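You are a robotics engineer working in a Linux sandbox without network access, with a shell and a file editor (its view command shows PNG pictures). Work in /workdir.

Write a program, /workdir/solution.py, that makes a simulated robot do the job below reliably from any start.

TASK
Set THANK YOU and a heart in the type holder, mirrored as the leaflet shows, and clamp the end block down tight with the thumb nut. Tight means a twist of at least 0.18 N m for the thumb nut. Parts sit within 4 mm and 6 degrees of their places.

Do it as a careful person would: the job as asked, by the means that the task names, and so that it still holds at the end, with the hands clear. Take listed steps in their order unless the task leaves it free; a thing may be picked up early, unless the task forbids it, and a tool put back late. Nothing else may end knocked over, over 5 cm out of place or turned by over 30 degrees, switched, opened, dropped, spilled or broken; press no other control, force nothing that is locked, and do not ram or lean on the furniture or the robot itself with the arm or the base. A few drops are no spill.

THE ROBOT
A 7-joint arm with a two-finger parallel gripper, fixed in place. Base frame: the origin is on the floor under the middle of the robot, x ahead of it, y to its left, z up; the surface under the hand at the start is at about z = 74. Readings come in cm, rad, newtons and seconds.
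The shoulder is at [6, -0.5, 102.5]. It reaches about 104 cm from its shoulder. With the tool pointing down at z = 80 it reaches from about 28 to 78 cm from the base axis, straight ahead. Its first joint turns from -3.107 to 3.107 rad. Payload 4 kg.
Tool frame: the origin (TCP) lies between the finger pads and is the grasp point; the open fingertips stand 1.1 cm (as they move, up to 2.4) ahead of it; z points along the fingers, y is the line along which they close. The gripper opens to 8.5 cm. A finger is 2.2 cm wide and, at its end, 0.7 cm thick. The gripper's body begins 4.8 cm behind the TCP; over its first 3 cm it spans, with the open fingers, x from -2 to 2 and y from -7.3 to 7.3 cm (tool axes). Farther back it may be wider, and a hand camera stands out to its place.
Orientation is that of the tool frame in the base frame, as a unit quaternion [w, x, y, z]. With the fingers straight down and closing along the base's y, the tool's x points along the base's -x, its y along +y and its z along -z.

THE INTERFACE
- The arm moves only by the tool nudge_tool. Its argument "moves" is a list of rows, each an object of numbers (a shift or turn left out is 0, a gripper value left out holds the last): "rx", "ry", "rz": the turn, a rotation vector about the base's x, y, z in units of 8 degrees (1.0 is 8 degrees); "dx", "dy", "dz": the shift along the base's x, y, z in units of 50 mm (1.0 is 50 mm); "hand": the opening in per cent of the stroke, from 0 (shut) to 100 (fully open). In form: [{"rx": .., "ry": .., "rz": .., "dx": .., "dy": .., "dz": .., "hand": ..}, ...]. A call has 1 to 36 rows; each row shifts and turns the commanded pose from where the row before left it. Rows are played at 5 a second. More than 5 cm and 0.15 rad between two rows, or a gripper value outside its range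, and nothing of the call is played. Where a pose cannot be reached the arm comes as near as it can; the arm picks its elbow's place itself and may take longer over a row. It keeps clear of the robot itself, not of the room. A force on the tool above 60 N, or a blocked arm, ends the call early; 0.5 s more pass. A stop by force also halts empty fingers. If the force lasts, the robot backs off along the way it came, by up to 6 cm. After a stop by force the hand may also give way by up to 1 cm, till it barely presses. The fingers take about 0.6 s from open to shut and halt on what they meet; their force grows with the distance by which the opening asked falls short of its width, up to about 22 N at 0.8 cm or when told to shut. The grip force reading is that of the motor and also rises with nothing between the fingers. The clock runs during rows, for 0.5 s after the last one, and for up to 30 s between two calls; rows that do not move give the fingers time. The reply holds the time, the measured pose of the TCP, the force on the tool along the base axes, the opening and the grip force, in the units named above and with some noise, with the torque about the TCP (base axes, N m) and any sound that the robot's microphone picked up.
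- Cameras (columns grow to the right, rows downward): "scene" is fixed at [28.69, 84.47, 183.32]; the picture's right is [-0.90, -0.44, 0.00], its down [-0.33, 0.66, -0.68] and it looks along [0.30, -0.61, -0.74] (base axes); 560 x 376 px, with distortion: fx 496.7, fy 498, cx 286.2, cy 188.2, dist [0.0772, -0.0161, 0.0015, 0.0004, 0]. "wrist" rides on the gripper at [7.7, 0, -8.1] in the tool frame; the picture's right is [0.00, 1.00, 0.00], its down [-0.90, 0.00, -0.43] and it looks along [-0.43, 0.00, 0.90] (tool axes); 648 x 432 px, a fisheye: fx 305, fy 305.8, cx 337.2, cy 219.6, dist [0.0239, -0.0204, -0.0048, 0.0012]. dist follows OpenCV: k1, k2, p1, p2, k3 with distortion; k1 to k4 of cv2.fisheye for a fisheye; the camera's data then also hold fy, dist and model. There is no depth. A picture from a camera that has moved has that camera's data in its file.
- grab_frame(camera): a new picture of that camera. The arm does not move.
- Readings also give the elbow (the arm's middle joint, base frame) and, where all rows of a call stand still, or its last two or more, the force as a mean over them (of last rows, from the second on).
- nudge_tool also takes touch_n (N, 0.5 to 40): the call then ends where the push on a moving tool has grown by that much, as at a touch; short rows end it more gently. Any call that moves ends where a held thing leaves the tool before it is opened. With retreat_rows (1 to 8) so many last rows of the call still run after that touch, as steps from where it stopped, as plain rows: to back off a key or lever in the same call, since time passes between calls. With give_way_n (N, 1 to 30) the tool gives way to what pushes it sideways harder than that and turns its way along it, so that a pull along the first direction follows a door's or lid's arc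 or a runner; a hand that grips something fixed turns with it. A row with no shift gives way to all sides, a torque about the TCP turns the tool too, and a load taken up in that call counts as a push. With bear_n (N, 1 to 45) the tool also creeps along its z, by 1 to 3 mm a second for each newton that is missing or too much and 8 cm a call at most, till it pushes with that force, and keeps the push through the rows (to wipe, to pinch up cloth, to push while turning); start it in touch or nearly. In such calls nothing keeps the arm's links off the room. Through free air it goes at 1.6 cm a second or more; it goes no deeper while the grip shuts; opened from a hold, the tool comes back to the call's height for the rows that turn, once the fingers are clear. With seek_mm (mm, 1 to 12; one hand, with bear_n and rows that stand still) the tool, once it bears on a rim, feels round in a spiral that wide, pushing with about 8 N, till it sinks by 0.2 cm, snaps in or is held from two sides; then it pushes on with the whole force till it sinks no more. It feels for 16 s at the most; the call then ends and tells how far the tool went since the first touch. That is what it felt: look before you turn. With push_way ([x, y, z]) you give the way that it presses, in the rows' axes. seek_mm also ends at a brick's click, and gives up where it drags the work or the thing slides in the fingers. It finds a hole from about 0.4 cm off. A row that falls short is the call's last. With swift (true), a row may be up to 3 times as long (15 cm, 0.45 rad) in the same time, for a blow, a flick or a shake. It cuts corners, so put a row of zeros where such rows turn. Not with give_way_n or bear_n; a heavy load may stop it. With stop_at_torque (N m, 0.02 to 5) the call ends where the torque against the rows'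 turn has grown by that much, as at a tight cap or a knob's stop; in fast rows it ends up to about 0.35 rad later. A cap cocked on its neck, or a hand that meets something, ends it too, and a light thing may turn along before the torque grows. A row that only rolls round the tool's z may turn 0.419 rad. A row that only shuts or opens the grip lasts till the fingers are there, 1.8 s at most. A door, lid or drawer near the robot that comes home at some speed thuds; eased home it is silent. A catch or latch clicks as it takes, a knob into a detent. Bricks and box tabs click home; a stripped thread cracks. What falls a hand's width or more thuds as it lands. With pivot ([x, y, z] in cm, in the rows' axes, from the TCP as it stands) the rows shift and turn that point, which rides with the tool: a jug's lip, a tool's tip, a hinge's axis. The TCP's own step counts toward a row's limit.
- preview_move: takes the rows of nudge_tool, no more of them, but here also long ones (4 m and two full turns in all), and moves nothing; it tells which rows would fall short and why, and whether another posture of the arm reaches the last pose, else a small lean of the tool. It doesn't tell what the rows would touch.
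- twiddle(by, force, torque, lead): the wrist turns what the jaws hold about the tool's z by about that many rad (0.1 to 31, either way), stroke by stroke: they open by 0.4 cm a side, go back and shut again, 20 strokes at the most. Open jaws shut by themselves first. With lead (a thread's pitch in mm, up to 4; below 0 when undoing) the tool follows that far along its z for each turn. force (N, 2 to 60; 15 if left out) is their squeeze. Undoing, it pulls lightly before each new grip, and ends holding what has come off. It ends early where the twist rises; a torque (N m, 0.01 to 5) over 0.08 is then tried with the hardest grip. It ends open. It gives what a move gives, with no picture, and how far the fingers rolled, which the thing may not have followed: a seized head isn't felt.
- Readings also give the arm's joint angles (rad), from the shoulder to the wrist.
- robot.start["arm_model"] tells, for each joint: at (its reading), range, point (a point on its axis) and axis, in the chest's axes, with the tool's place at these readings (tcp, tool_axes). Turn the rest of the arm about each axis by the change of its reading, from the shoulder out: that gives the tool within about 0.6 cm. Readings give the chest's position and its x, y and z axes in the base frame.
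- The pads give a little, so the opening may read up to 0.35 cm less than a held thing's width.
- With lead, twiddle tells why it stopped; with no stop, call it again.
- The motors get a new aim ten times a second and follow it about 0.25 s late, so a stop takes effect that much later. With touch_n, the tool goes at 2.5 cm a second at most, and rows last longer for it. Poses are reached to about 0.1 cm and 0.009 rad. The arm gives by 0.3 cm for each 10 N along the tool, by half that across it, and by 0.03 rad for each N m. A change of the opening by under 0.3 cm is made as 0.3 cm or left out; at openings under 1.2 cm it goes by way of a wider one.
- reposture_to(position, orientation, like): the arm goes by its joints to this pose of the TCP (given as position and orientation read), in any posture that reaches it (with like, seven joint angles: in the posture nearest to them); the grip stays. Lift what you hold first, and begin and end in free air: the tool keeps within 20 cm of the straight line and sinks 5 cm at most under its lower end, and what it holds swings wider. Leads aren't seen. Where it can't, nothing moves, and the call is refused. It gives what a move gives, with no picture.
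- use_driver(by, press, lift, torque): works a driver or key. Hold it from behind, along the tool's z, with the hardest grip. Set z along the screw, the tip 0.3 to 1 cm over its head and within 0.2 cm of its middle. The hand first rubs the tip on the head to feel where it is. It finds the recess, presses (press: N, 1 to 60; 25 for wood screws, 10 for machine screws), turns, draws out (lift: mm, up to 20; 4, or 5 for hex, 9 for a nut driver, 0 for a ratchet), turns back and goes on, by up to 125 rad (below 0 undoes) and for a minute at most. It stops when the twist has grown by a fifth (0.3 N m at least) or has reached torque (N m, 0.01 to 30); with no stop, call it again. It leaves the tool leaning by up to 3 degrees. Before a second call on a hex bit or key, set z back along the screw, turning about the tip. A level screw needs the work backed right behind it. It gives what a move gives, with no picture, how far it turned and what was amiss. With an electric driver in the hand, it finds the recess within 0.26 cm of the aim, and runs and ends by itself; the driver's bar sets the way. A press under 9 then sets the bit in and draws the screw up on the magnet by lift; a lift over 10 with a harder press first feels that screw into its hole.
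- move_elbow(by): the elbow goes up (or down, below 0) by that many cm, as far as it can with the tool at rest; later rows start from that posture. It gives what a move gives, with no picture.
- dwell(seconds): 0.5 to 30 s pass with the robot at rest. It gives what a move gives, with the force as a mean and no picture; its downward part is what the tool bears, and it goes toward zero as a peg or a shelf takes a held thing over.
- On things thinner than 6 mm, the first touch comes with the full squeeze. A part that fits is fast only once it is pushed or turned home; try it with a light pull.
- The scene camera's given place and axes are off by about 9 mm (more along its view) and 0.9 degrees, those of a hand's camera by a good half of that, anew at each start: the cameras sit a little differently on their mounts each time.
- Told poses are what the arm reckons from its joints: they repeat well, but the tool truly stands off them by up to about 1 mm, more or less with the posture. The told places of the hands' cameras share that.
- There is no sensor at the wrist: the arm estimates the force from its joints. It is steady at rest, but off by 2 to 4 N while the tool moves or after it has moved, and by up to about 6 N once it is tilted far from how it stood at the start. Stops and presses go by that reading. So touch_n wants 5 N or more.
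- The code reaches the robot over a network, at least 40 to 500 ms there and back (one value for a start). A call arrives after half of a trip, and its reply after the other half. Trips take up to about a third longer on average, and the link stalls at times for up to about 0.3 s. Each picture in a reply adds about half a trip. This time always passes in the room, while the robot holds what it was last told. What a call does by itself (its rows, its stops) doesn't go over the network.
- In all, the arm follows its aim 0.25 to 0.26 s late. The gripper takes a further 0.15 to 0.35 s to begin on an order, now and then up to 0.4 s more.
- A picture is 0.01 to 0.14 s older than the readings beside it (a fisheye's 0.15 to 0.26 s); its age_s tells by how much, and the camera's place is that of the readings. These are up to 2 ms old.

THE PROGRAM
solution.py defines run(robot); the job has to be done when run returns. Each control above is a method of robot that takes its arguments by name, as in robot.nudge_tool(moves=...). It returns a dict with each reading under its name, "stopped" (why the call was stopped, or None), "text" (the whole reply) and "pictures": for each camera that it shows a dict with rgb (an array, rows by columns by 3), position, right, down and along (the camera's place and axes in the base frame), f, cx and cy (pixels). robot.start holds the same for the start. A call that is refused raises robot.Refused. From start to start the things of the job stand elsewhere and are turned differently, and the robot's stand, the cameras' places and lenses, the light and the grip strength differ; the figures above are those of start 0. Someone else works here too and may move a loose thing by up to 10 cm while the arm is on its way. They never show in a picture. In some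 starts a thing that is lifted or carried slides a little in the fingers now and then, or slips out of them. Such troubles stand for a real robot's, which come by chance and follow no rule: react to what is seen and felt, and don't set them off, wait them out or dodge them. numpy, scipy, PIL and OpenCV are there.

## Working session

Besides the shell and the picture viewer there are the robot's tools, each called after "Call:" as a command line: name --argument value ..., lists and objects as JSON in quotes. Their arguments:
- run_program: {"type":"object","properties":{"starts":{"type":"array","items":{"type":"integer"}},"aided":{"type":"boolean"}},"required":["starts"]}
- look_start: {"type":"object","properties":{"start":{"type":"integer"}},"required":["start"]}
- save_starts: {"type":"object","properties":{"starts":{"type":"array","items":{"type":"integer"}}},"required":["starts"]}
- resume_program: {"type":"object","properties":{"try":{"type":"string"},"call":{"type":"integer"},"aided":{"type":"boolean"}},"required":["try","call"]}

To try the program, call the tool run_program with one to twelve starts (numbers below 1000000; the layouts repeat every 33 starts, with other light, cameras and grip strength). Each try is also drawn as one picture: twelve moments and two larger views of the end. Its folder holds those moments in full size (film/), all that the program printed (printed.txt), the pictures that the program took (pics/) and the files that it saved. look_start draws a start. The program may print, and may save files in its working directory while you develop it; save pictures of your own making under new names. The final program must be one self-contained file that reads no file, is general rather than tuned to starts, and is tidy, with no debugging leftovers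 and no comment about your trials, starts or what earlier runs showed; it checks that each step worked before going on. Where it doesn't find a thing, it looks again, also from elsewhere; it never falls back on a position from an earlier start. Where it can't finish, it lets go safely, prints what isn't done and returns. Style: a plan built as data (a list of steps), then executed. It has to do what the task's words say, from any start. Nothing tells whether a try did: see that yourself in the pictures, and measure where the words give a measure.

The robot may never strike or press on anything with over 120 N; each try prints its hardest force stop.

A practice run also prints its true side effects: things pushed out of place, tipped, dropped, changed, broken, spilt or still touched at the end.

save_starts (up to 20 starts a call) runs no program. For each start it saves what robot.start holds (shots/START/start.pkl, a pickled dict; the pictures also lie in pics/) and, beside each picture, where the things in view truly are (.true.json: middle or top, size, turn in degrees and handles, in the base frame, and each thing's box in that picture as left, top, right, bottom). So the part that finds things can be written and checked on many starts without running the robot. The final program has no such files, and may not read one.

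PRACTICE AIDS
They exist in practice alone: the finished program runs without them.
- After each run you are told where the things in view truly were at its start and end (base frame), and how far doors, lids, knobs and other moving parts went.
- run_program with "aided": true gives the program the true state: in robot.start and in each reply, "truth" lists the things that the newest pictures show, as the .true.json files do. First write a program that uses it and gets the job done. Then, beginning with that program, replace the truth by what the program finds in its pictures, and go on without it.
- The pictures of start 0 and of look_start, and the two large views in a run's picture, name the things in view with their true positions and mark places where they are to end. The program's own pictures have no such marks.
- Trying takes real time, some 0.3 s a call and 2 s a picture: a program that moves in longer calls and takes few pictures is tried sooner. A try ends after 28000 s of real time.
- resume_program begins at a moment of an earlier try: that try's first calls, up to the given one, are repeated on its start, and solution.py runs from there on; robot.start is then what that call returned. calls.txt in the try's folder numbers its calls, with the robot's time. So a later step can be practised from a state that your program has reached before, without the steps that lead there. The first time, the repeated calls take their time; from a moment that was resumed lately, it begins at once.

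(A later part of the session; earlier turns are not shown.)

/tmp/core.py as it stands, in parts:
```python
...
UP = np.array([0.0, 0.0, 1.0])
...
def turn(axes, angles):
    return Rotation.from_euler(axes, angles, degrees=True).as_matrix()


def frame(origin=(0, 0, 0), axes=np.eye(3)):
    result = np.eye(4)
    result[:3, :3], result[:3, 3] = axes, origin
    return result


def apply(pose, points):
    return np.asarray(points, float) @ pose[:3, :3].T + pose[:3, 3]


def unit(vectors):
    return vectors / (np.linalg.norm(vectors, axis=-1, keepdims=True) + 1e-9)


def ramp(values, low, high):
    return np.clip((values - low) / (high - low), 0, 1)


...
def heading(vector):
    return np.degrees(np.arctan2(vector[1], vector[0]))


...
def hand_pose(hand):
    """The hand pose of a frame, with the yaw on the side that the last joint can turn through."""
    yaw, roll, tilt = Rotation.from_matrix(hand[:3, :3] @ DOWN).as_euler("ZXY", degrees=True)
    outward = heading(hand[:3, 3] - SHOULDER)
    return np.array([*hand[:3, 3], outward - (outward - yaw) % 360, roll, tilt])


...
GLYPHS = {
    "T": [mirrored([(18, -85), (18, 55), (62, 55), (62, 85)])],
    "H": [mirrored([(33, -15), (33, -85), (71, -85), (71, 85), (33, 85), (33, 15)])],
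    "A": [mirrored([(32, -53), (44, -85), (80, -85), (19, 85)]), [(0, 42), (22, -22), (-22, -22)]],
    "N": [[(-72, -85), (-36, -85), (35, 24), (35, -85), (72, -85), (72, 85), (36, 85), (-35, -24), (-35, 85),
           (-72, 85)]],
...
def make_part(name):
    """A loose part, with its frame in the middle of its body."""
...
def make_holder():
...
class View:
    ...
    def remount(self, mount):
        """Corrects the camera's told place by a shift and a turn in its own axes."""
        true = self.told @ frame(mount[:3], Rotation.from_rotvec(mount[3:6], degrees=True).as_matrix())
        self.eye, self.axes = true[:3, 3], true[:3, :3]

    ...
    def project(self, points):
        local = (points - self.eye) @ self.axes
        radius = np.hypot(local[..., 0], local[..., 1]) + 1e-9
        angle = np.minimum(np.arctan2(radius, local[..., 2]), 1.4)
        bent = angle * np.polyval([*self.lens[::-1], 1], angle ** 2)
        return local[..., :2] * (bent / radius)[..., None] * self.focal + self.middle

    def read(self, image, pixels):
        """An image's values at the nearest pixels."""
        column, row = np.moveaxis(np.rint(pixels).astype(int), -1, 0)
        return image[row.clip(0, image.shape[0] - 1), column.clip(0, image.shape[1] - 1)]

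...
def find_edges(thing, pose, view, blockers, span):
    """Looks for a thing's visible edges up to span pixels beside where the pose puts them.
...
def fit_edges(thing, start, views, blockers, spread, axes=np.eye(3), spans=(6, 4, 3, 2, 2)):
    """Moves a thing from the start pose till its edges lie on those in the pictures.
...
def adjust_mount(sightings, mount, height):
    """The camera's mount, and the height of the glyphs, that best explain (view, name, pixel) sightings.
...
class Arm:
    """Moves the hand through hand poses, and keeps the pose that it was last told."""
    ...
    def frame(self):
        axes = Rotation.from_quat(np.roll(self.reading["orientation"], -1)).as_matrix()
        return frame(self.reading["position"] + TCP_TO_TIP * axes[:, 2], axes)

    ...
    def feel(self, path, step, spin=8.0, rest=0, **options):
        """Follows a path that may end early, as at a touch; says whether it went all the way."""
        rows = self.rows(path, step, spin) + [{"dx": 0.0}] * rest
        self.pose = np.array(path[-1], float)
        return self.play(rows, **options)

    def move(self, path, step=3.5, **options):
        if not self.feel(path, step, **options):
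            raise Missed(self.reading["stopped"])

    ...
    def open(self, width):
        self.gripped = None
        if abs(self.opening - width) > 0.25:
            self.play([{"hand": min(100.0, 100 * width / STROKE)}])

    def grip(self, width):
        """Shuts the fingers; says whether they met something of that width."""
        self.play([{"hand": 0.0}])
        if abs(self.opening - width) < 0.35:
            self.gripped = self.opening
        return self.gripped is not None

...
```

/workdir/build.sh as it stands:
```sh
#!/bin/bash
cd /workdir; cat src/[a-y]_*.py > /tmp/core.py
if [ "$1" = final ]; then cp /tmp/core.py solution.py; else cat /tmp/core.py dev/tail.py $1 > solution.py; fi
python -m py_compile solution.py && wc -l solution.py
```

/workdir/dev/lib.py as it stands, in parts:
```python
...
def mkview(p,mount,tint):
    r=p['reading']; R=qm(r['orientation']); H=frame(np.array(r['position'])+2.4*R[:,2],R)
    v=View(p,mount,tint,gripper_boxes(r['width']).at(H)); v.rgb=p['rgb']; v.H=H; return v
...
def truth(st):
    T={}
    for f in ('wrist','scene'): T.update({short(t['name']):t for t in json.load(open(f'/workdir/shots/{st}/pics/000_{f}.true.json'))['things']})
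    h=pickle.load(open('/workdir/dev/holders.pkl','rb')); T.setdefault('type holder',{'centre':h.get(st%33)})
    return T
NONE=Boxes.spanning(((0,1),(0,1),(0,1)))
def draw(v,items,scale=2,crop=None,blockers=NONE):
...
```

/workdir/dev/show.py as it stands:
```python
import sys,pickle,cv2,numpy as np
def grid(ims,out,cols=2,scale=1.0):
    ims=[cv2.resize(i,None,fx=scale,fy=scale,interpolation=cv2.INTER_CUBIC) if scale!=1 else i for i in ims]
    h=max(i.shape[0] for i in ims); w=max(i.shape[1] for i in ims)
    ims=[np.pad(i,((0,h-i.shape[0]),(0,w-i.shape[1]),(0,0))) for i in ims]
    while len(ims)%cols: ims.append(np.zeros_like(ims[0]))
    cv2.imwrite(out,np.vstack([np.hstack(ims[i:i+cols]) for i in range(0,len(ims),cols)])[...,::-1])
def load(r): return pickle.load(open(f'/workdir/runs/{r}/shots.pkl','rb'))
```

```bash
cd /workdir && ls -l --time-style=full-iso runs/011_start0 runs/011_start3 | cut -c24-; sed -n '425,445p' runs/011_start0/calls.txt | cut -c1-150; grep -rl "twiddle" runs/*/calls.txt; grep -rh -i -B1 -A3 "twiddle\|rolled" runs/*/printed.txt runs/*/log.txt 2>/dev/null | cut -c1-400 | head -40
```

```text
t    23326 1970-01-01 00:00:00.000000000 +0000 calls.txt
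t     4096 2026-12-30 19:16:08.678211340 +0000 film
t  1281523 1970-01-01 00:00:00.000000000 +0000 film.png
t    35912 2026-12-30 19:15:41.670210201 +0000 log.txt
t    12288 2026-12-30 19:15:39.856774326 +0000 pics
t       44 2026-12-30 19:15:41.670210201 +0000 printed.txt
t 37356512 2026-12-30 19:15:41.686210201 +0000 shots.pkl
t    72590 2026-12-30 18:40:41.129759330 +0000 solution.py



t     1209 1970-01-01 00:00:00.000000000 +0000 calls.txt
t     4096 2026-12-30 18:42:27.514126091 +0000 film
t  1367720 1970-01-01 00:00:00.000000000 +0000 film.png
t     1301 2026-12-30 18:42:21.242125826 +0000 log.txt
t     4096 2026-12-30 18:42:19.471338379 +0000 pics
t      386 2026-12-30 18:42:19.786125765 +0000 printed.txt
t 10244845 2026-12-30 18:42:21.246125826 +0000 shots.pkl
t    72590 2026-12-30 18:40:40.238189962 +0000 solution.py
425 897.9 s nudge_tool
426 898.7 s nudge_tool
427 899.5 s nudge_tool
428 900.4 s nudge_tool
429 901.2 s nudge_tool
430 902.1 s nudge_tool
431 902.9 s nudge_tool
432 903.8 s nudge_tool
433 904.6 s nudge_tool
434 906.0 s nudge_tool
435 913.0 s nudge_tool
436 914.2 s nudge_tool
437 915.1 s nudge_tool
438 915.9 s nudge_tool
439 916.8 s nudge_tool
440 917.6 s nudge_tool
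441 925.5 s nudge_tool
442 926.4 s nudge_tool
443 927.2 s nudge_tool
444 928.1 s nudge_tool
445 929.4 s nudge_tool
runs/007_start5/calls.txt
chest axes: [[1.0, 0.0, 0.0], [0.0, 1.0, 0.0], [0.0, 0.0, 1.0]]
fingers rolled: 9.425
strokes: 4
{'stopped': None, 'time': 269.0, 'position': [62.94, 26.32, 80.71], 'orientation': [0.005, -0.707, 0.707, -0.001], 'wrist_force': [0.8, -0.2, -0.7], 'mean force': [0.72, 0.02, -0.68], 'wrist_torque': [0.01, 0.01, 0.05], 'width': 4.0, 'grip_force': 0.0, 'joint angles': [0.635, 0.995, 0.466, 1.103, -0.433, 1.126, -1.747], 'elbow': [34.89, 20.58, 125.2], 'chest position': [0.03, 0.01, 102.47], 'chest
{'name': 'thumb nut', 'centre': [62.9, 26.4, 78.0], 'size': [2.7, 2.6, 1.6], 'yaw': -88.0, 'tilt': 0, 'foot_top_z': [77.2, 78.8]}
time: 315.4
position: [62.93, 26.4, 80.62]
--
chest axes: [[1.0, 0.0, 0.0], [0.0, 1.0, 0.0], [0.0, 0.0, 1.0]]
fingers rolled: 9.425
strokes: 4

{'name': 'thumb nut', 'centre': [62.9, 26.4, 77.9], 'size': [2.7, 2.6, 1.6], 'yaw': 91.0, 'tilt': 0, 'foot_top_z': [77.1, 78.7]}
--
chest axes: [[1.0, 0.0, 0.0], [0.0, 1.0, 0.0], [0.0, 0.0, 1.0]]
fingers rolled: 9.425
strokes: 4

{'name': 'thumb nut', 'centre': [62.9, 26.4, 77.7], 'size': [2.7, 2.6, 1.6], 'yaw': -89.0, 'tilt': 0, 'foot_top_z': [76.9, 78.5]}
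--
chest axes: [[1.0, 0.0, 0.0], [0.0, 1.0, 0.0], [0.0, 0.0, 1.0]]
fingers rolled: 9.425
strokes: 4

{'name': 'thumb nut', 'centre': [63.0, 26.4, 77.6], 'size': [2.7, 2.6, 1.6], 'yaw': 91.0, 'tilt': 0, 'foot_top_z': [76.8, 78.4]}
--
chest axes: [[1.0, 0.0, 0.0], [0.0, 1.0, 0.0], [0.0, 0.0, 1.0]]
fingers rolled: 0.017
strokes: 2
stopped: the twist at the wrist rose to the torque asked for

--
chest axes: [[1.0, 0.0, 0.0], [0.0, 1.0, 0.0], [0.0, 0.0, 1.0]]
fingers rolled: 0.035
strokes: 2
stopped: the twist at the wrist rose to the torque asked for

--
chest axes: [[1.0, 0.0, 0.0], [0.0, 1.0, 0.0], [0.0, 0.0, 1.0]]
fingers rolled: 0.0
```

View /workdir/runs/011_start0/film.png

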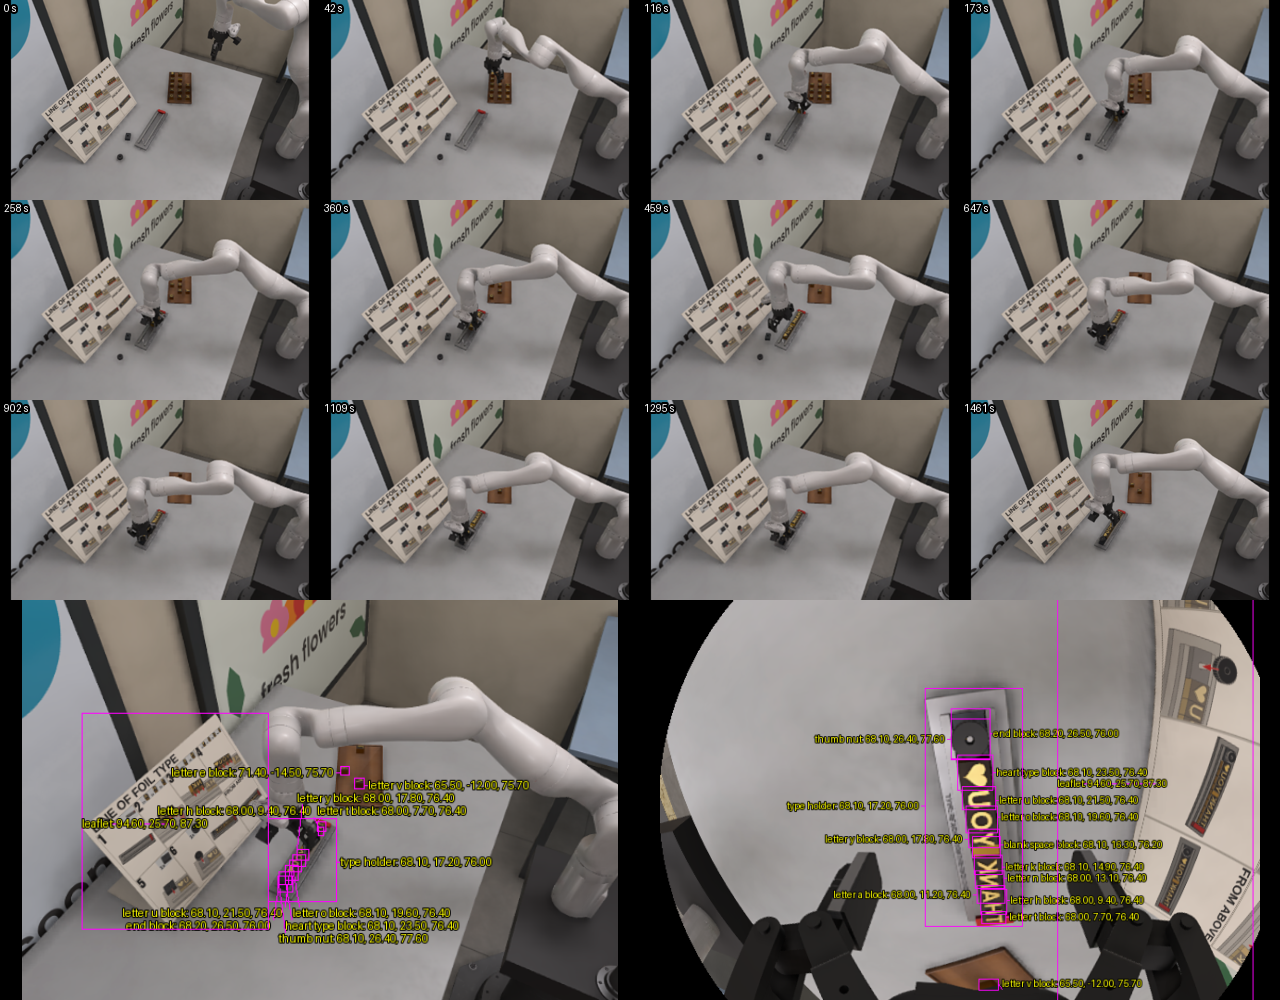

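```bash
cd /workdir && ls runs; grep -n twiddle runs/007_start5/calls.txt; tail -3 runs/007_start5/calls.txt; grep -h -e "fingers rolled" -e "^stopped" -e "thumb nut', 'centre" -e "^wrist_torque" runs/007_start5/{printed,log}.txt 2>/dev/null | cut -c1-160 | tail -42; grep -n "twiddle" runs/007_start5/solution.py
```

```text
003_start7
004_start7
005_start0
005_start6
006_start5
007_start5
008_start10
008_start12
008_start15
008_start16
008_start23
008_start26
008_start27
008_start29
008_start4
008_start6
009_start3
009_start5
010_start3
011_start0
011_start3
186:186 269.0 s twiddle
188:188 315.4 s twiddle
190:190 361.0 s twiddle
192:192 407.2 s twiddle
194:194 419.8 s twiddle
196:196 431.9 s twiddle
198:198 444.0 s twiddle
199 444.3 s grab_frame
200 445.6 s nudge_tool
201 445.9 s grab_frame
wrist_torque: [0.01, 0.01, 0.05]
fingers rolled: 9.425
{'stopped': None, 'time': 269.0, 'position': [62.94, 26.32, 80.71], 'orientation': [0.005, -0.707, 0.707, -0.001], 'wrist_force': [0.8, -0.2, -0.7], 'mean force
{'name': 'thumb nut', 'centre': [62.9, 26.4, 78.0], 'size': [2.7, 2.6, 1.6], 'yaw': -88.0, 'tilt': 0, 'foot_top_z': [77.2, 78.8]}
wrist_torque: [0.08, -0.03, 0.02]
fingers rolled: 9.425
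{'name': 'thumb nut', 'centre': [62.9, 26.4, 77.9], 'size': [2.7, 2.6, 1.6], 'yaw': 91.0, 'tilt': 0, 'foot_top_z': [77.1, 78.7]}
wrist_torque: [-0.11, 0.09, 0.01]
fingers rolled: 9.425
{'name': 'thumb nut', 'centre': [62.9, 26.4, 77.7], 'size': [2.7, 2.6, 1.6], 'yaw': -89.0, 'tilt': 0, 'foot_top_z': [76.9, 78.5]}
wrist_torque: [0.09, 0.18, 0.04]
fingers rolled: 9.425
{'name': 'thumb nut', 'centre': [63.0, 26.4, 77.6], 'size': [2.7, 2.6, 1.6], 'yaw': 91.0, 'tilt': 0, 'foot_top_z': [76.8, 78.4]}
wrist_torque: [-0.05, -0.16, 0.07]
fingers rolled: 0.017
stopped: the twist at the wrist rose to the torque asked for
{'name': 'thumb nut', 'centre': [63.0, 26.4, 77.6], 'size': [2.7, 2.6, 1.6], 'yaw': 80.0, 'tilt': 0, 'foot_top_z': [76.8, 78.4]}
wrist_torque: [0.06, -0.2, -0.01]
fingers rolled: 0.035
stopped: the twist at the wrist rose to the torque asked for
{'name': 'thumb nut', 'centre': [63.0, 26.4, 77.6], 'size': [2.7, 2.6, 1.6], 'yaw': 75.0, 'tilt': 0, 'foot_top_z': [76.8, 78.4]}
wrist_torque: [-0.1, -0.34, 0.12]
fingers rolled: 0.0
stopped: the twist at the wrist rose to the torque asked for
{'name': 'thumb nut', 'centre': [63.0, 26.4, 77.6], 'size': [2.7, 2.6, 1.6], 'yaw': 74.0, 'tilt': 0, 'foot_top_z': [76.8, 78.4]}
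41:        a.last=robot.twiddle(by=9.42,force=15,torque=0.3,lead=1.0); log(a.last['text']); log({k:v for k,v in a.last.items() if k not in('text','truth')} if k==0 else '')
```

```bash
cd /workdir && cat >> dev/lib.py <<'E'

def shots(run):
    S=pickle.load(open(f'/workdir/runs/{run}/shots.pkl','rb'))
    for p in S:
        if 'jpg' in p: p['rgb']=cv2.imdecode(p['jpg'],1)
    return S
def save(path,ims,cols):
    h=max(i.shape[0] for i in ims); w=max(i.shape[1] for i in ims); ims=[np.pad(i,((0,h-i.shape[0]),(0,w-i.shape[1]),(0,0))) for i in ims]
    ims+= [np.zeros_like(ims[0])]*(-len(ims)%cols)
    cv2.imwrite(path,np.vstack([np.hstack(ims[i:i+cols]) for i in range(0,len(ims),cols)])[...,::-1])
np.set_printoptions(suppress=True,precision=2,linewidth=200)
E
cat > /tmp/t6.py <<'E'
exec(open('/workdir/dev/lib.py').read())
S=shots('011_start3')
print([(i,p['tag']) for i,p in enumerate(S)])
H=[p for p in S if p['tag'].startswith('holder')]
h=make_holder(); ims=[]
V=[mkview(p,p['mount'],p['tint']) for p in H[:5]]
start=H[0]['poses']['type holder']; print(apply(start,[-10.3,0,0]),heading(start[:,0]))
pose,sup=fit_edges(h,start,V,NONE,[0.3,0.3,0,0,0,1]); print(apply(pose,[-10.3,0,0]),heading(pose[:,0]),sup)
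true=frame([73,32.2-10.3,73.92],turn('z',-90))
for v in V[:4]: ims.append(draw(v,[(h,start,(255,0,0)),(h,true,(0,255,0))],1))
save('/tmp/a.png',ims,2)
E
python /tmp/t6.py
```

```text
[(0, 'sweep '), (1, 'sweep '), (2, 'sweep '), (3, 'sweep '), (4, 'sweep '), (5, 'sweep '), (6, 'calib '), (7, 'calib '), (8, 'calib '), (9, 'calib '), (10, 'calib '), (11, 'calib '), (12, 'calib '), (13, 'holder '), (14, 'holder '), (15, 'holder '), (16, 'holder '), (17, 'holder '), (18, 'holder '), (19, 'holder '), (20, 'holder '), (21, 'holder '), (22, 'holder '), (23, 'holder '), (24, 'holder '), (25, 'holder '), (26, 'holder '), (27, 'holder ')]
[73.01 31.96 73.92] -90.80000000000001
[72.99 32.23 73.92] -90.06106840969375 0.3759336970917766
```

View /tmp/a.png

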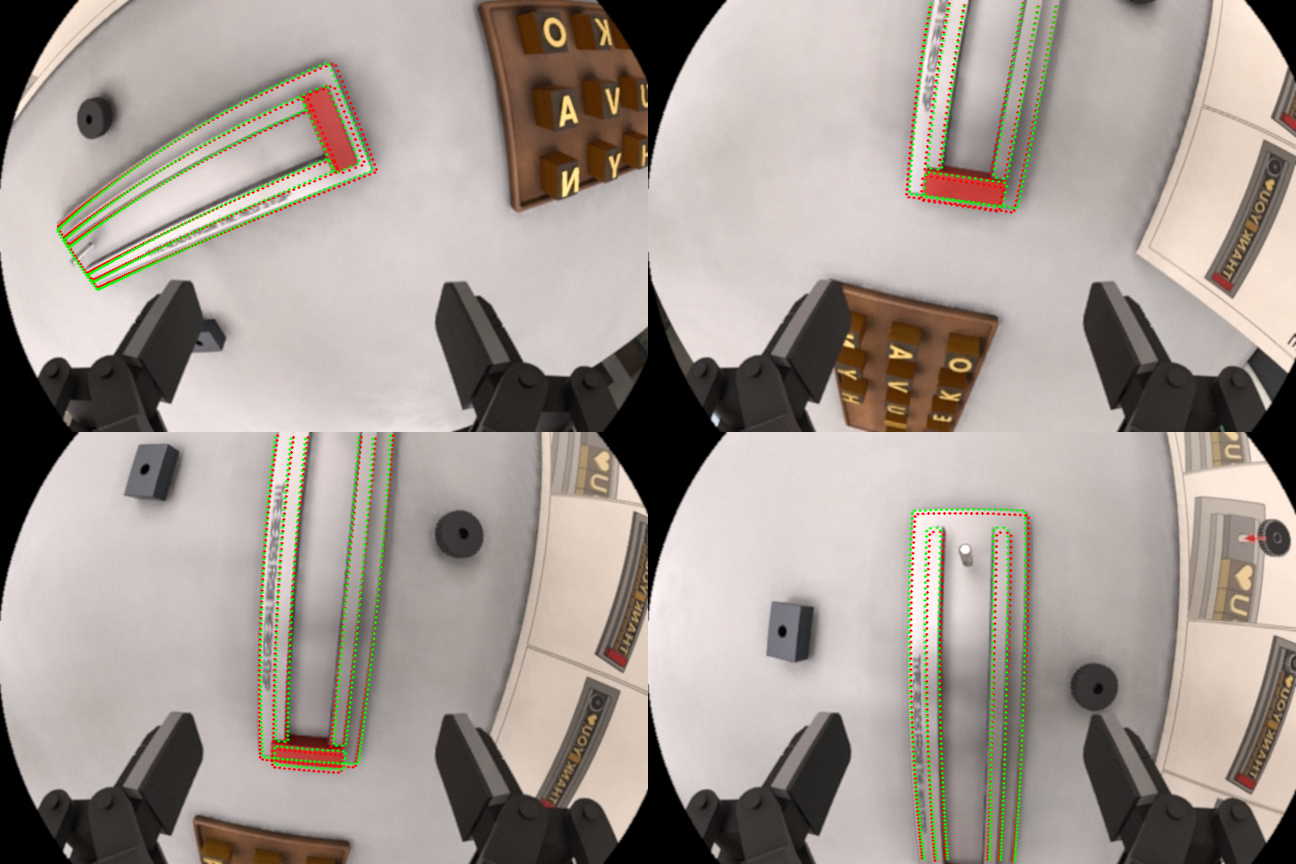

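```bash
cd /workdir && cat > /tmp/t7.py <<'E'
exec(open('/workdir/dev/lib.py').read())
for run in ('011_start3','011_start0'):
    S=shots(run)
    H=[p for p in S if p['tag'].startswith('holder')][:5]
    h=make_holder()
    V=[mkview(p,p['mount'],p['tint']) for p in H]
    start=H[0]['poses']['type holder']
    for d,y in (([0,0,0],0),([0,0,0],180),([0,1,0],0),([0,9,0],0),([0,0,0],8),([2,0,0],0),([0,-22,0],0),([12,3,0],0)):
        pose,sup=fit_edges(h,start@frame(d,turn('z',y)),V,NONE,[0.3,0.3,0,0,0,1]); 
        st=[];of=[]
        for v in V:
            e,n,o,s=find_edges(h,pose,v,NONE,2); st+=list(s); of+=list(o)
        st=np.array(st); of=np.array(of)
        print(run,d,y,apply(pose,[-10.3,0,0]),round(heading(pose[:,0]),2),'%.2f'%sup,np.percentile(st,[10,25,50,75]),np.percentile(abs(of[st>0]),[25,50,75]),np.mean(ramp(st,0,0.15)*ramp(abs(of),1.5,0.7)).round(2))
    if run=='011_start3':
        pose,sup=fit_edges(h,start,V,NONE,[0.3,0.3,0,0,0,1]); v=V[3]; c=(apply(pose,[-17,0,2]),80)
        ims=[draw(v,[],4,c),draw(v,[(h,pose,(0,255,0))],4,c)]; v=V[4];  ims+=[draw(v,[],4,c),draw(v,[(h,pose,(0,255,0))],4,c)]
        save('/tmp/a.png',ims,2)
E
python /tmp/t7.py
```

```text
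011_start3 [0, 0, 0] 0 [72.99 32.23 73.92] -90.06 0.38 [0. 0. 1. 1.] [0.42 0.92 1.48] 0.41
011_start3 [0, 0, 0] 180 [72.79 11.63 73.92] 89.0 0.17 [0.   0.   0.   0.25] [0.41 0.8  1.35] 0.22
011_start3 [0, 1, 0] 0 [73.81 32.21 73.92] -90.36 0.26 [0.   0.   0.16 1.  ] [0.43 0.92 1.48] 0.31
011_start3 [0, 9, 0] 0 [82.4  31.8  73.92] -92.15 0.12 [0. 0. 0. 0.] [0.47 0.89 1.53] 0.13
011_start3 [0, 0, 0] 8 [71.59 32.07 73.92] -82.56 0.16 [0.   0.   0.   0.45] [0.45 0.96 1.54] 0.2
011_start3 [2, 0, 0] 0 [72.97 29.98 73.92] -89.93 0.28 [0.  0.  0.2 1. ] [0.45 0.93 1.47] 0.32
011_start3 [0, -22, 0] 0 [51.09 32.26 73.92] -90.84 0.00 [0. 0. 0. 0.] [0.45 0.47 0.5 ] 0.0
011_start3 [12, 3, 0] 0 [76.04 19.83 73.92] -91.07 0.09 [0. 0. 0. 0.] [0.12 0.34 0.96] 0.1
011_start0 [0, 0, 0] 0 [68.09 17.25 73.98] -89.91 0.85 [0.5 1.  1.  1. ] [0.19 0.41 0.69] 0.87
011_start0 [0, 0, 0] 180 [68.03 -3.37 73.98] 89.61 0.27 [0.   0.   0.02 1.  ] [0.4  0.73 1.29] 0.31
011_start0 [0, 1, 0] 0 [68.82 17.26 73.98] -89.9 0.49 [0.   0.05 0.85 1.  ] [0.26 0.54 1.13] 0.55
011_start0 [0, 9, 0] 0 [76.76 17.15 73.98] -89.4 0.02 [0. 0. 0. 0.] [0.43 0.95 1.61] 0.03
011_start0 [0, 0, 0] 8 [66.47 17.21 73.98] -80.95 0.21 [0. 0. 0. 1.] [0.44 0.9  1.49] 0.25
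011_start0 [2, 0, 0] 0 [68.09 15.37 73.98] -89.91 0.69 [0.   0.39 1.   1.  ] [0.19 0.4  0.68] 0.72Traceback (most recent call last):
  File "/tmp/t7.py", line 14, in <module>
    print(run,d,y,apply(pose,[-10.3,0,0]),round(heading(pose[:,0]),2),'%.2f'%sup,np.percentile(st,[10,25,50,75]),np.percentile(abs(of[st>0]),[25,50,75]),np.mean(ramp(st,0,0.15)*ramp(abs(of),1.5,0.7)).round(2))
                                                                                                                 ~~~~~~~~~~~~~^^^^^^^^^^^^^^^^^^^^^^^^^^
    return _quantile_unchecked(
        a, q, axis, out, overwrite_input, method, keepdims, weights)
    return _ureduce(a,
                    func=_quantile_ureduce_func,
    ...<5 lines>...
                    overwrite_input=overwrite_input,
                    method=method)
    r = func(a, **kwargs)
    result = _quantile(arr,
                       quantiles=q,
    ...<2 lines>...
                       out=out,
                       weights=wgt)
    slices_having_nans = np.isnan(arr[-1, ...])
                                  ~~~^^^^^^^^^
IndexError: index -1 is out of bounds for axis 0 with size 0
```

View /tmp/a.png

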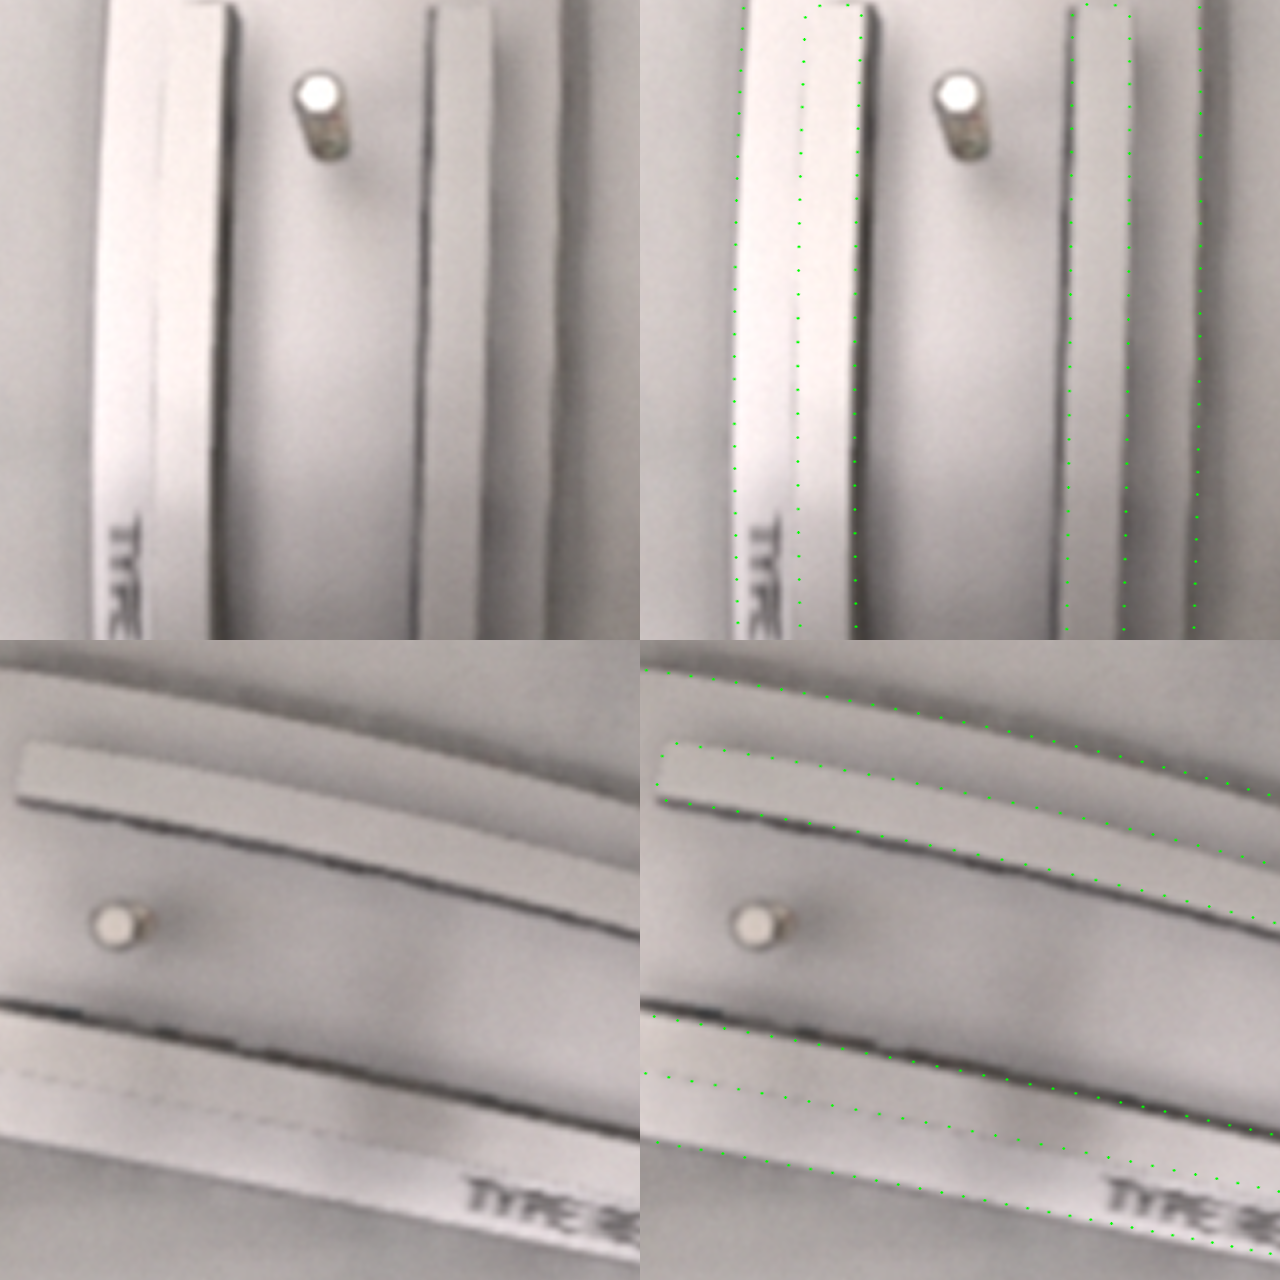

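```bash
cd /workdir && cat > /tmp/t8.py <<'E'
exec(open('/workdir/dev/lib.py').read())
run='011_start3'
S=shots(run)
C=[p for p in S if p['tag'].startswith('calib')]
H=[p for p in S if p['tag'].startswith('holder')][:5]
mount=H[0]['mount']; table=H[0]['table']; poses=H[0]['poses']
print({k:v for k,v in C[0].items() if k in('f','fy','cx','cy','dist','age_s')})
V=[mkview(p,mount,p['tint']) for p in C]; VH=[mkview(p,mount,p['tint']) for p in H]
for v in V+VH: print(hand_pose(v.H),np.linalg.inv(v.H)[:3]@np.r_[v.told[:3,3],1])
parts={n:make_part(n) for n in GLYPHS}; top=frame(1.3*UP)
for it in range(3):
    sg=[]
    for n,p in parts.items():
        for v in V:
            pose,sup=fit_edges(p,poses[n],[v],NONE,[0.3,0.3,0,0,0,4])
            if sup>0.5: sg.append((v,n,v.project((pose@top)[:3,3]),(pose@top)[:3,3]))
    mount,height,places,mis=adjust_mount(sg,mount,76.8)
    print(len(sg),mount,height,mis)
    for v in V: print('   ',np.mean([s[2]-v.project(np.r_[places[s[1]],height]) for s in sg if s[0] is v],0),np.std([s[2]-v.project(np.r_[places[s[1]],height]) for s in sg if s[0] is v],0))
    for n in parts: poses[n]=poses[n].copy(); poses[n][:3,3]=[*places[n],height-1.3]
T=truth(3)
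print([ (n,(places[n]-T[n]['centre'][:2]).round(2).tolist()) for n in places if n in T])
h=make_holder()
for v in VH: v.remount(mount)
start=frame([73,32.2-10.3,height-2.8],turn('z',-90))
for v in VH:
    pose,sup=fit_edges(h,start,[v],NONE,[0.3,0.3,0.5,0,0,1]); print(apply(pose,[-10.3,0,0]),heading(pose[:,0]),sup)
E
python /tmp/t8.py
```

```text
{'f': 305.0, 'cx': 337.2, 'cy': 219.6, 'fy': 305.8, 'dist': array([ 0.02, -0.02, -0.  ,  0.  ]), 'age_s': 0.217}
[ 69.92  -3.24  88.81 -70.3   -0.07   0.09] [  7.72  -0.01 -10.5 ]
[  66.56   -6.91   82.57 -110.42   -0.07   24.8 ] [  7.7   -0.01 -10.46]
[  65.12   -2.68   81.93 -150.34   -0.03   -0.11] [  7.67  -0.02 -10.5 ]
[  66.08    0.     88.77 -190.1     0.23    0.02] [  7.65  -0.03 -10.47]
[  68.1    -0.81   87.38 -230.17    0.26  -20.09] [  7.64  -0.05 -10.48]
[  70.32    3.42   82.96 -290.2     0.12   -0.23] [  7.67   0.04 -10.47]
[  67.58    7.11   86.57 -260.2     0.01   24.92] [  7.58   0.01 -10.4 ]
[  68.94   23.33   82.13 -201.9     0.04   -0.22] [  7.67  -0.04 -10.49]
[ 73.58  19.69  82.07 -80.18   0.09   0.07] [  7.72  -0.   -10.54]
[ 73.54  26.64  81.27 -84.55   0.07   9.99] [  7.74  -0.05 -10.55]
[ 73.35  34.74  80.5  -88.46   0.11  20.03] [  7.72  -0.03 -10.48]
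[  68.07   39.76   81.24 -168.6     0.08   10.03] [  7.68  -0.05 -10.51]
81 [ 0.59  0.09  1.79 -0.11  0.51  1.17] 76.72568966937393 0.234920136031036
    [-0.15 -0.2 ] [0.26 0.19]
    [ 0.16 -0.19] [0.27 0.32]
    [0.4  0.24] [0.24 0.16]
    [-0.06  0.17] [0.2  0.28]
    [-0.61 -0.03] [0.39 0.19]
    [-0.11 -0.13] [0.17 0.47]
    [0.25 0.19] [0.25 0.24]
81 [ 0.59  0.09  1.79 -0.11  0.52  1.15] 76.72714998312266 0.231279398713923
    [-0.16 -0.2 ] [0.26 0.19]
    [ 0.17 -0.19] [0.27 0.32]
    [0.4  0.23] [0.24 0.15]
    [-0.06  0.19] [0.2  0.29]
    [-0.61 -0.03] [0.39 0.2 ]
    [-0.11 -0.13] [0.17 0.47]
    [0.26 0.19] [0.26 0.25]
81 [ 0.59  0.09  1.79 -0.11  0.52  1.16] 76.72604747745409 0.23553194365509
    [-0.15 -0.2 ] [0.26 0.19]
    [ 0.16 -0.19] [0.27 0.32]
    [0.4  0.24] [0.24 0.17]
    [-0.07  0.19] [0.21 0.3 ]
    [-0.6  -0.03] [0.38 0.21]
    [-0.11 -0.14] [0.16 0.47]
    [0.25 0.19] [0.25 0.25]
[('T', [-0.12, -0.03]), ('H', [-0.01, 0.14]), ('A', [0.18, -0.08]), ('N', [0.23, 0.04]), ('K', [0.02, -0.13]), ('Y', [0.08, 0.09]), ('O', [0.14, -0.18]), ('U', [-0.05, 0.03]), ('heart', [-0.2, -0.04])]
[73.21 32.2  73.73] -91.28785790009869 0.82683674023938
[73.19 32.21 73.84] -91.20856606473023 0.8668406221871416
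[73.01 32.25 73.82] -91.21476420106629 0.8217497854325967
[72.84 32.24 73.8 ] -91.1862511451624 0.8429595724588268
[72.84 32.22 73.84] -91.12128689881162 0.8153690890672189
```

```bash
cd /workdir && cat > /tmp/t9.py <<'E'
exec(open('/workdir/dev/lib.py').read())
def adjust(sightings, mount, table):
    places = {name: place for _, name, _, place in sightings}
    names, views = list(places), list(dict.fromkeys(view for view, *_ in sightings))
    groups = [(view, [names.index(s[1]) for s in sightings if s[0] is view],
               np.array([s[2] for s in sightings if s[0] is view])) for view in views]
    hs=np.array([p[2]-table for p in places.values()])
    def misfit(values):
        points = np.c_[values[7:].reshape(-1, 2), values[6]+hs]
        errors = []
        for view, indices, pixels in groups:
            view.remount(values)
            errors.append((view.project(points[indices]) - pixels).ravel())
        return np.concatenate(errors + [0.3 * values[:6], [values[6] - table]])
    result = least_squares(misfit, np.r_[mount, table, np.ravel([p[:2] for p in places.values()])], loss="soft_l1", f_scale=0.5)
    error = np.median(abs(misfit(result.x)))
    return result.x[:6], result.x[6], dict(zip(names, result.x[7:].reshape(-1, 2))), error
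for run,st in (('011_start3',3),('011_start0',0)):
    S=shots(run); T=truth(st)
    C=[p for p in S if p['tag'].startswith('calib')]
    H=[p for p in S if p['tag'].startswith('holder')][:5]
    mount0=H[0]['mount']; table=H[0]['table']; poses=H[0]['poses']
    V,VH,VS=[[mkview(p,mount0,p['tint']) for p in X] for X in (C,H,S[1:6])]
    parts={n:make_part(n) for n in GLYPHS}; top=frame(1.3*UP); h=make_holder()
    def glyphs(VV):
        sg=[]
        for n,p in parts.items():
            for v in VV:
                if unit(v.eye-poses[n][:3,3])[2]<0.6: continue
                pose,sup=fit_edges(p,poses[n],[v],NONE,[0.3,0.3,0,0,0,4])
                if sup>0.55: sg.append((v,n,v.project((pose@top)[:3,3]),(pose@top)[:3,3]))
        return sg
    def marks(VV):
        sg=[]
        for v in VV:
            pose,sup=fit_edges(h,poses['type holder'],[v],NONE,[0.3,0.3,0,0,0,1])
            for x in range(0,-22,-3):
              for y in (-2,2):
                P=apply(pose,[x,y,2.0])
                if sup>0.5 and v.read(v.lit,v.project(P)) and unit(v.eye-P)[2]>0.65: sg.append((v,(x,y),v.project(P),P))
        return sg
    a,b,c,d=glyphs(V),glyphs(VS),marks(VH),marks(VS)+glyphs(VH)+marks(V)
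    for name,sg in (('case',a),('+sweep',a+b),('case+holder',a+c),('all',a+b+c),('all2',a+b+c+d)):
        mount,tb,places,mis=adjust(sg,mount0,table)
        for v in V+VH+VS: v.remount(mount)
        pose,sup=fit_edges(h,frame([*poses['type holder'][:2,3],tb],poses['type holder'][:3,:3]),VH,NONE,[0.3,0.3,0,0,0,1])
        E=np.array([places[n]-T[n]['centre'][:2] for n in places if n in T])
        print(run,name,len(sg),mount,'%.2f %.2f'%(tb,mis),'holder',apply(pose,[-10.3,0,0]),'%.2f %.2f'%(heading(pose[:,0]),sup),E.mean(0),E.std(0))
E
python /tmp/t9.py
```

```text
011_start3 case 81 [ 0.59  0.09  1.79 -0.11  0.51  1.17] 73.93 0.23 holder [72.99 32.23 73.93] -90.07 0.36 [ 0.03 -0.02] [0.14 0.1 ]
011_start3 +sweep 107 [ 0.6   0.11  1.68 -0.1   0.77  0.19] 73.94 0.21 holder [73.01 32.21 73.94] -90.10 0.80 [0.01 0.02] [0.03 0.03]
011_start3 case+holder 140 [ 0.57  0.1   1.81 -0.02  0.87  0.05] 73.93 0.20 holder [73.01 32.22 73.93] -90.03 0.79 [-0.01  0.01] [0.03 0.05]
011_start3 all 166 [ 0.56  0.07  1.81 -0.11  0.9   0.11] 73.92 0.22 holder [73.   32.22 73.92] -90.06 0.79 [-0.01  0.02] [0.03 0.05]
011_start3 all2 207 [ 0.54  0.06  1.79 -0.15  0.96  0.11] 73.91 0.20 holder [73.   32.22 73.91] -90.05 0.81 [-0.01  0.02] [0.03 0.04]
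011_start0 case 83 [ 0.02  0.04 -0.23 -0.36 -0.2   0.38] 73.98 0.17 holder [68.09 17.25 73.98] -89.92 0.86 [ 0.1  -0.02] [0.04 0.04]
011_start0 +sweep 115 [-0.02  0.06 -0.31 -0.36 -0.13  0.55] 73.98 0.16 holder [68.09 17.24 73.98] -89.99 0.88 [ 0.1  -0.02] [0.03 0.03]
011_start0 case+holder 146 [ 0.02  0.07 -0.27 -0.31 -0.24  0.47] 73.97 0.15 holder [68.08 17.25 73.97] -89.97 0.88 [ 0.1  -0.02] [0.03 0.03]
011_start0 all 178 [-0.02  0.06 -0.27 -0.36 -0.13  0.52] 73.97 0.16 holder [68.08 17.24 73.97] -89.97 0.88 [ 0.1  -0.02] [0.03 0.03]
011_start0 all2 233 [-0.03  0.04 -0.26 -0.4  -0.1   0.52] 73.96 0.16 holder [68.08 17.24 73.96] -89.97 0.88 [ 0.1  -0.02] [0.03 0.03]
```

```bash
cd /workdir && cat > /tmp/x1.py <<'E'

def run(robot):
    L=open('log.txt','w'); a=Arm(robot); xy=a.pose[:2].copy()
    def nut():
        return [t['yaw'] for t in a.reading.get('truth') or [] if t['name']=='thumb nut']
    print('start',a.pose,a.opening,file=L)
    a.open(3.6); a.move([np.r_[xy,79.5,a.pose[3],0,0]],1.0); a.move([np.r_[xy,79.5,-75,0,0]],1.0)
    def stroke(tag,z,grip,step=3,n=10):
        a.move([np.r_[xy,z,-75,0,0]],0.5,rest=1)
        if grip: a.grip(2.62); a.gripped=None
        T=[];Y=[];N=[];W=[]
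        for i in range(n):
            a.feel([np.r_[xy,z,-75-step*(i+1),0,0]],1.0)
            T.append(a.reading['wrist_torque'][2]); Y.append(hand_pose(a.frame)[3]-a.pose[3]); N+=nut(); W.append(a.opening)
        print(tag,z,'tq',np.array(T),'mean %.3f'%np.mean(T[2:]),'\n   lag',np.array(Y),'mean %.2f'%np.mean(Y[2:]),'\n   nut',N,W[-1],a.reading['grip_force'],file=L,flush=True)
        if grip:
            D=[robot.dwell(seconds=0.5)['wrist_torque'][2] for _ in range(6)]; print('   dwell',D,file=L)
        a.open(3.6)
    stroke('free',77.62,0); stroke('grip',77.62,1); stroke('free',77.62,0); stroke('grip',77.62,1); stroke('grip',77.62,1)
    stroke('free',77.0,0); stroke('grip',77.0,1); stroke('grip',77.0,1)
    print([robot.dwell(seconds=2)['wrist_torque'][2] for _ in range(10)],file=L)
    a.move([np.r_[xy,77.0,-80,0,0]],0.5,rest=1)
    for tq in (0.3,0.5,1.0):
        a.reading=robot.twiddle(by=0.4,force=60,torque=tq,lead=1.0); a.pose=hand_pose(a.frame)
        print('twiddle',tq,[l for l in a.reading['text'].split('\n') if any(k in l for k in('roll','strokes','stopped','sound'))],a.pose,a.opening,file=L)
        a.move([np.r_[xy,77.0,-80,0,0]],0.5,rest=1); print('  nut',nut(),file=L,flush=True)
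    a.move([np.r_[xy,82,-80,0,0]],1)
E
./build.sh /tmp/x1.py
```

```text
1420 solution.py
```

Call:
resume_program --try "007_start5" --call 192 --aided true

```text
start 5: the program ran to its end; ended at 633 s after 149 calls; force stops 0; side effects: none; picture: runs/012_start5/film.png
truly, at the start (base frame, cm): letter t block middle [56.1, -16.8, 75.7], turned -102.0 degrees; letter h block middle [48.2, -10.5, 75.7], turned -102.0 degrees; letter a block middle [54.5, -2.4, 75.7], turned -102.0 degrees; letter n block middle [50.1, -1.5, 75.7], turned -102.0 degrees; letter k block middle [58.0, -7.8, 75.7], turned -102.0 degrees; blank space block middle [51.7, -15.9, 75.4], turned -102.0 degrees; letter y block middle [49.2, -6.0, 75.7], turned -102.0 degrees; letter o block middle [58.9, -3.3, 75.7], turned -102.0 degrees; letter u block middle [52.6, -11.4, 75.7], turned -102.0 degrees; heart type block middle [55.2, -21.3, 75.7], turned -102.0 degrees; end block middle [50.6, 17.0, 74.8], turned -62.0 degrees; thumb nut middle [51.0, 32.9, 74.8], turned 96.0 degrees; type holder middle [63.0, 17.2, 76.0], turned -90.0 degrees
truly, at the end (base frame, cm): letter t block middle [63.0, 7.7, 76.4], turned -90.0 degrees; letter h block middle [63.0, 9.4, 76.4], turned -90.0 degrees; letter a block middle [63.0, 11.3, 76.4], turned -90.0 degrees; letter n block middle [62.9, 13.2, 76.4], turned -90.0 degrees; letter k block middle [63.0, 15.0, 76.4], turned -90.0 degrees; blank space block middle [63.0, 16.4, 76.1], turned -90.0 degrees; letter y block middle [62.9, 17.8, 76.4], turned -90.0 degrees; letter o block middle [62.9, 19.6, 76.4], turned -90.0 degrees; letter u block middle [62.9, 21.5, 76.4], turned -90.0 degrees; heart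 type block middle [62.9, 23.4, 76.4], turned -90.0 degrees; end block middle [62.9, 26.3, 76.0], turned -90.0 degrees; thumb nut middle [62.9, 26.4, 77.6], turned 48.0 degrees; type holder middle [63.0, 17.2, 76.0], turned -90.0 degrees; leaflet middle [90.7, 28.3, 87.3], turned -99.0 degrees; letter v block middle [53.6, -6.9, 75.7], turned -102.0 degrees; letter e block middle [57.0, -12.3, 75.7], turned -102.0 degrees
```

```bash
cd /workdir; cat runs/$(ls runs | tail -1)/log.txt
```

```text
start [  63.02   26.39   78.05 -269.27   -2.84   -0.06] 3.87
free 77.62 tq [ 0.17  0.09 -0.07  0.04  0.05  0.03  0.03  0.09  0.04  0.12] mean 0.041 
   lag [-0.23  0.01 -0.25 -0.25 -0.32  0.   -0.16 -0.33 -0.09 -0.21] mean -0.20 
   nut [91.0, 91.0, 91.0, 91.0, 91.0, 91.0, 91.0, 91.0, 91.0, 91.0] 3.56 0.0
grip 77.62 tq [0.33 0.29 0.21 0.29 0.17 0.1  0.33 0.37 0.34 0.38] mean 0.274 
   lag [0.02 0.33 0.32 0.32 0.08 0.25 0.32 0.33 0.55 0.37] mean 0.32 
   nut [88.0, 86.0, 83.0, 83.0, 83.0, 83.0, 83.0, 81.0, 79.0, 76.0] 2.56 40.7
   dwell [0.08, 0.05, 0.12, 0.08, -0.01, 0.0]
free 77.62 tq [ 0.04  0.13  0.07  0.07  0.15  0.03  0.    0.06 -0.04  0.07] mean 0.051 
   lag [-0.23 -0.4  -0.09 -0.41 -0.08 -0.24 -0.16 -0.24 -0.34  0.05] mean -0.19 
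   nut [76.0, 76.0, 76.0, 76.0, 76.0, 76.0, 76.0, 76.0, 76.0, 76.0] 3.56 0.0
grip 77.62 tq [0.49 0.44 0.45 0.47 0.54 0.55 0.58 0.4  0.34 0.29] mean 0.452 
   lag [0.5  0.66 0.65 0.89 0.65 0.57 0.49 0.24 0.31 0.3 ] mean 0.51 
   nut [73.0, 71.0, 68.0, 66.0, 65.0, 65.0, 64.0, 64.0, 64.0, 64.0] 2.68 39.8
   dwell [0.01, -0.11, -0.03, -0.01, 0.02, -0.02]
grip 77.62 tq [0.2  0.34 0.59 0.68 0.79 0.53 0.54 0.4  0.36 0.26] mean 0.519 
   lag [0.34 0.41 0.81 0.89 0.89 0.73 0.81 0.81 0.55 0.3 ] mean 0.72 
   nut [64.0, 64.0, 63.0, 61.0, 59.0, 58.0, 57.0, 57.0, 56.0, 56.0] 2.68 39.4
   dwell [0.24, 0.22, 0.24, 0.21, 0.11, 0.12]
free 77.0 tq [ 0.05  0.09  0.03 -0.04  0.08  0.08  0.05 -0.04  0.07  0.08] mean 0.039 
   lag [ 0.02 -0.33 -0.   -0.25 -0.4   0.   -0.32 -0.08 -0.34 -0.21] mean -0.20 
   nut [56.0, 56.0, 56.0, 56.0, 56.0, 56.0, 56.0, 56.0, 56.0, 56.0] 3.56 0.0
grip 77.0 tq [0.25 0.33 0.16 0.24 0.42 0.67 0.47 0.45 0.65 0.3 ] mean 0.420 
   lag [0.09 0.33 0.16 0.32 0.65 0.73 1.06 0.89 0.56 0.3 ] mean 0.58 
   nut [55.0, 55.0, 55.0, 55.0, 55.0, 55.0, 54.0, 53.0, 53.0, 52.0] 2.68 39.7
   dwell [0.32, 0.19, 0.17, 0.14, 0.21, 0.11]
grip 77.0 tq [0.36 0.32 0.15 0.29 0.23 0.56 0.67 0.54 0.68 0.59] mean 0.464 
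   lag [ 0.34  0.41  0.16 -0.    0.08  0.57  1.06  0.97  0.8   0.62] mean 0.53 
   nut [52.0, 52.0, 51.0, 51.0, 51.0, 51.0, 51.0, 50.0, 50.0, 49.0] 2.64 39.3
   dwell [0.24, 0.22, 0.19, 0.19, 0.22, 0.18]
[0.07, 0.06, 0.09, 0.07, 0.08, 0.08, 0.07, 0.09, 0.08, 0.08]
twiddle 0.3 ['fingers rolled: 0.0', 'strokes: 2', 'stopped: the twist at the wrist rose to the torque asked for'] [ 62.97  26.37  76.9  -82.14   0.11   0.4 ] 4.04
  nut [49.0]
twiddle 0.5 ['fingers rolled: 0.227', 'strokes: 2', 'stopped: the twist at the wrist rose to the torque asked for'] [ 62.95  26.38  76.93 -96.65   0.01  -0.16] 3.96
  nut [49.0]
twiddle 1.0 ['fingers rolled: 0.401', 'strokes: 1'] [  62.96   26.41   77.01 -102.66   -0.14   -0.18] 4.0
  nut [48.0]
```

```bash
cd /workdir && cat > /tmp/t10.py <<'E'
exec(open('/workdir/dev/lib.py').read())
S=shots('011_start0'); last=None
for i,p in enumerate(S):
    for t in p['truth'] or []:
        if t['name']=='type holder' and t!=last: print(i,p['tag'],t); last=t
ims=[]
for i in (91,92,100,102,103,104):
    p=S[i]; v=mkview(p,p['mount'],p['tint']); print(i,p['tag']); ims.append(v.rgb)
save('/tmp/a.png',ims,2)
E
python /tmp/t10.py
```

```text
0 sweep  {'name': 'type holder', 'centre': [68.0, 17.2, 76.0], 'size': [24.5, 6.4, 4.0], 'yaw': -90.0, 'tilt': 0, 'foot_top_z': [74.0, 78.0]}
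105 check ['T', 'H', 'A', 'N', 'K', 'space', 'Y', 'O', 'U', 'heart', 'end block', 'thumb nut'] {'name': 'type holder', 'centre': [68.1, 17.2, 76.0], 'size': [24.5, 6.4, 4.0], 'yaw': -90.0, 'tilt': 0, 'foot_top_z': [74.0, 78.0]}
91 pick end block
92 pick end block
100 place end block
102 pick thumb nut
103 put thumb nut
104 place thumb nut
```

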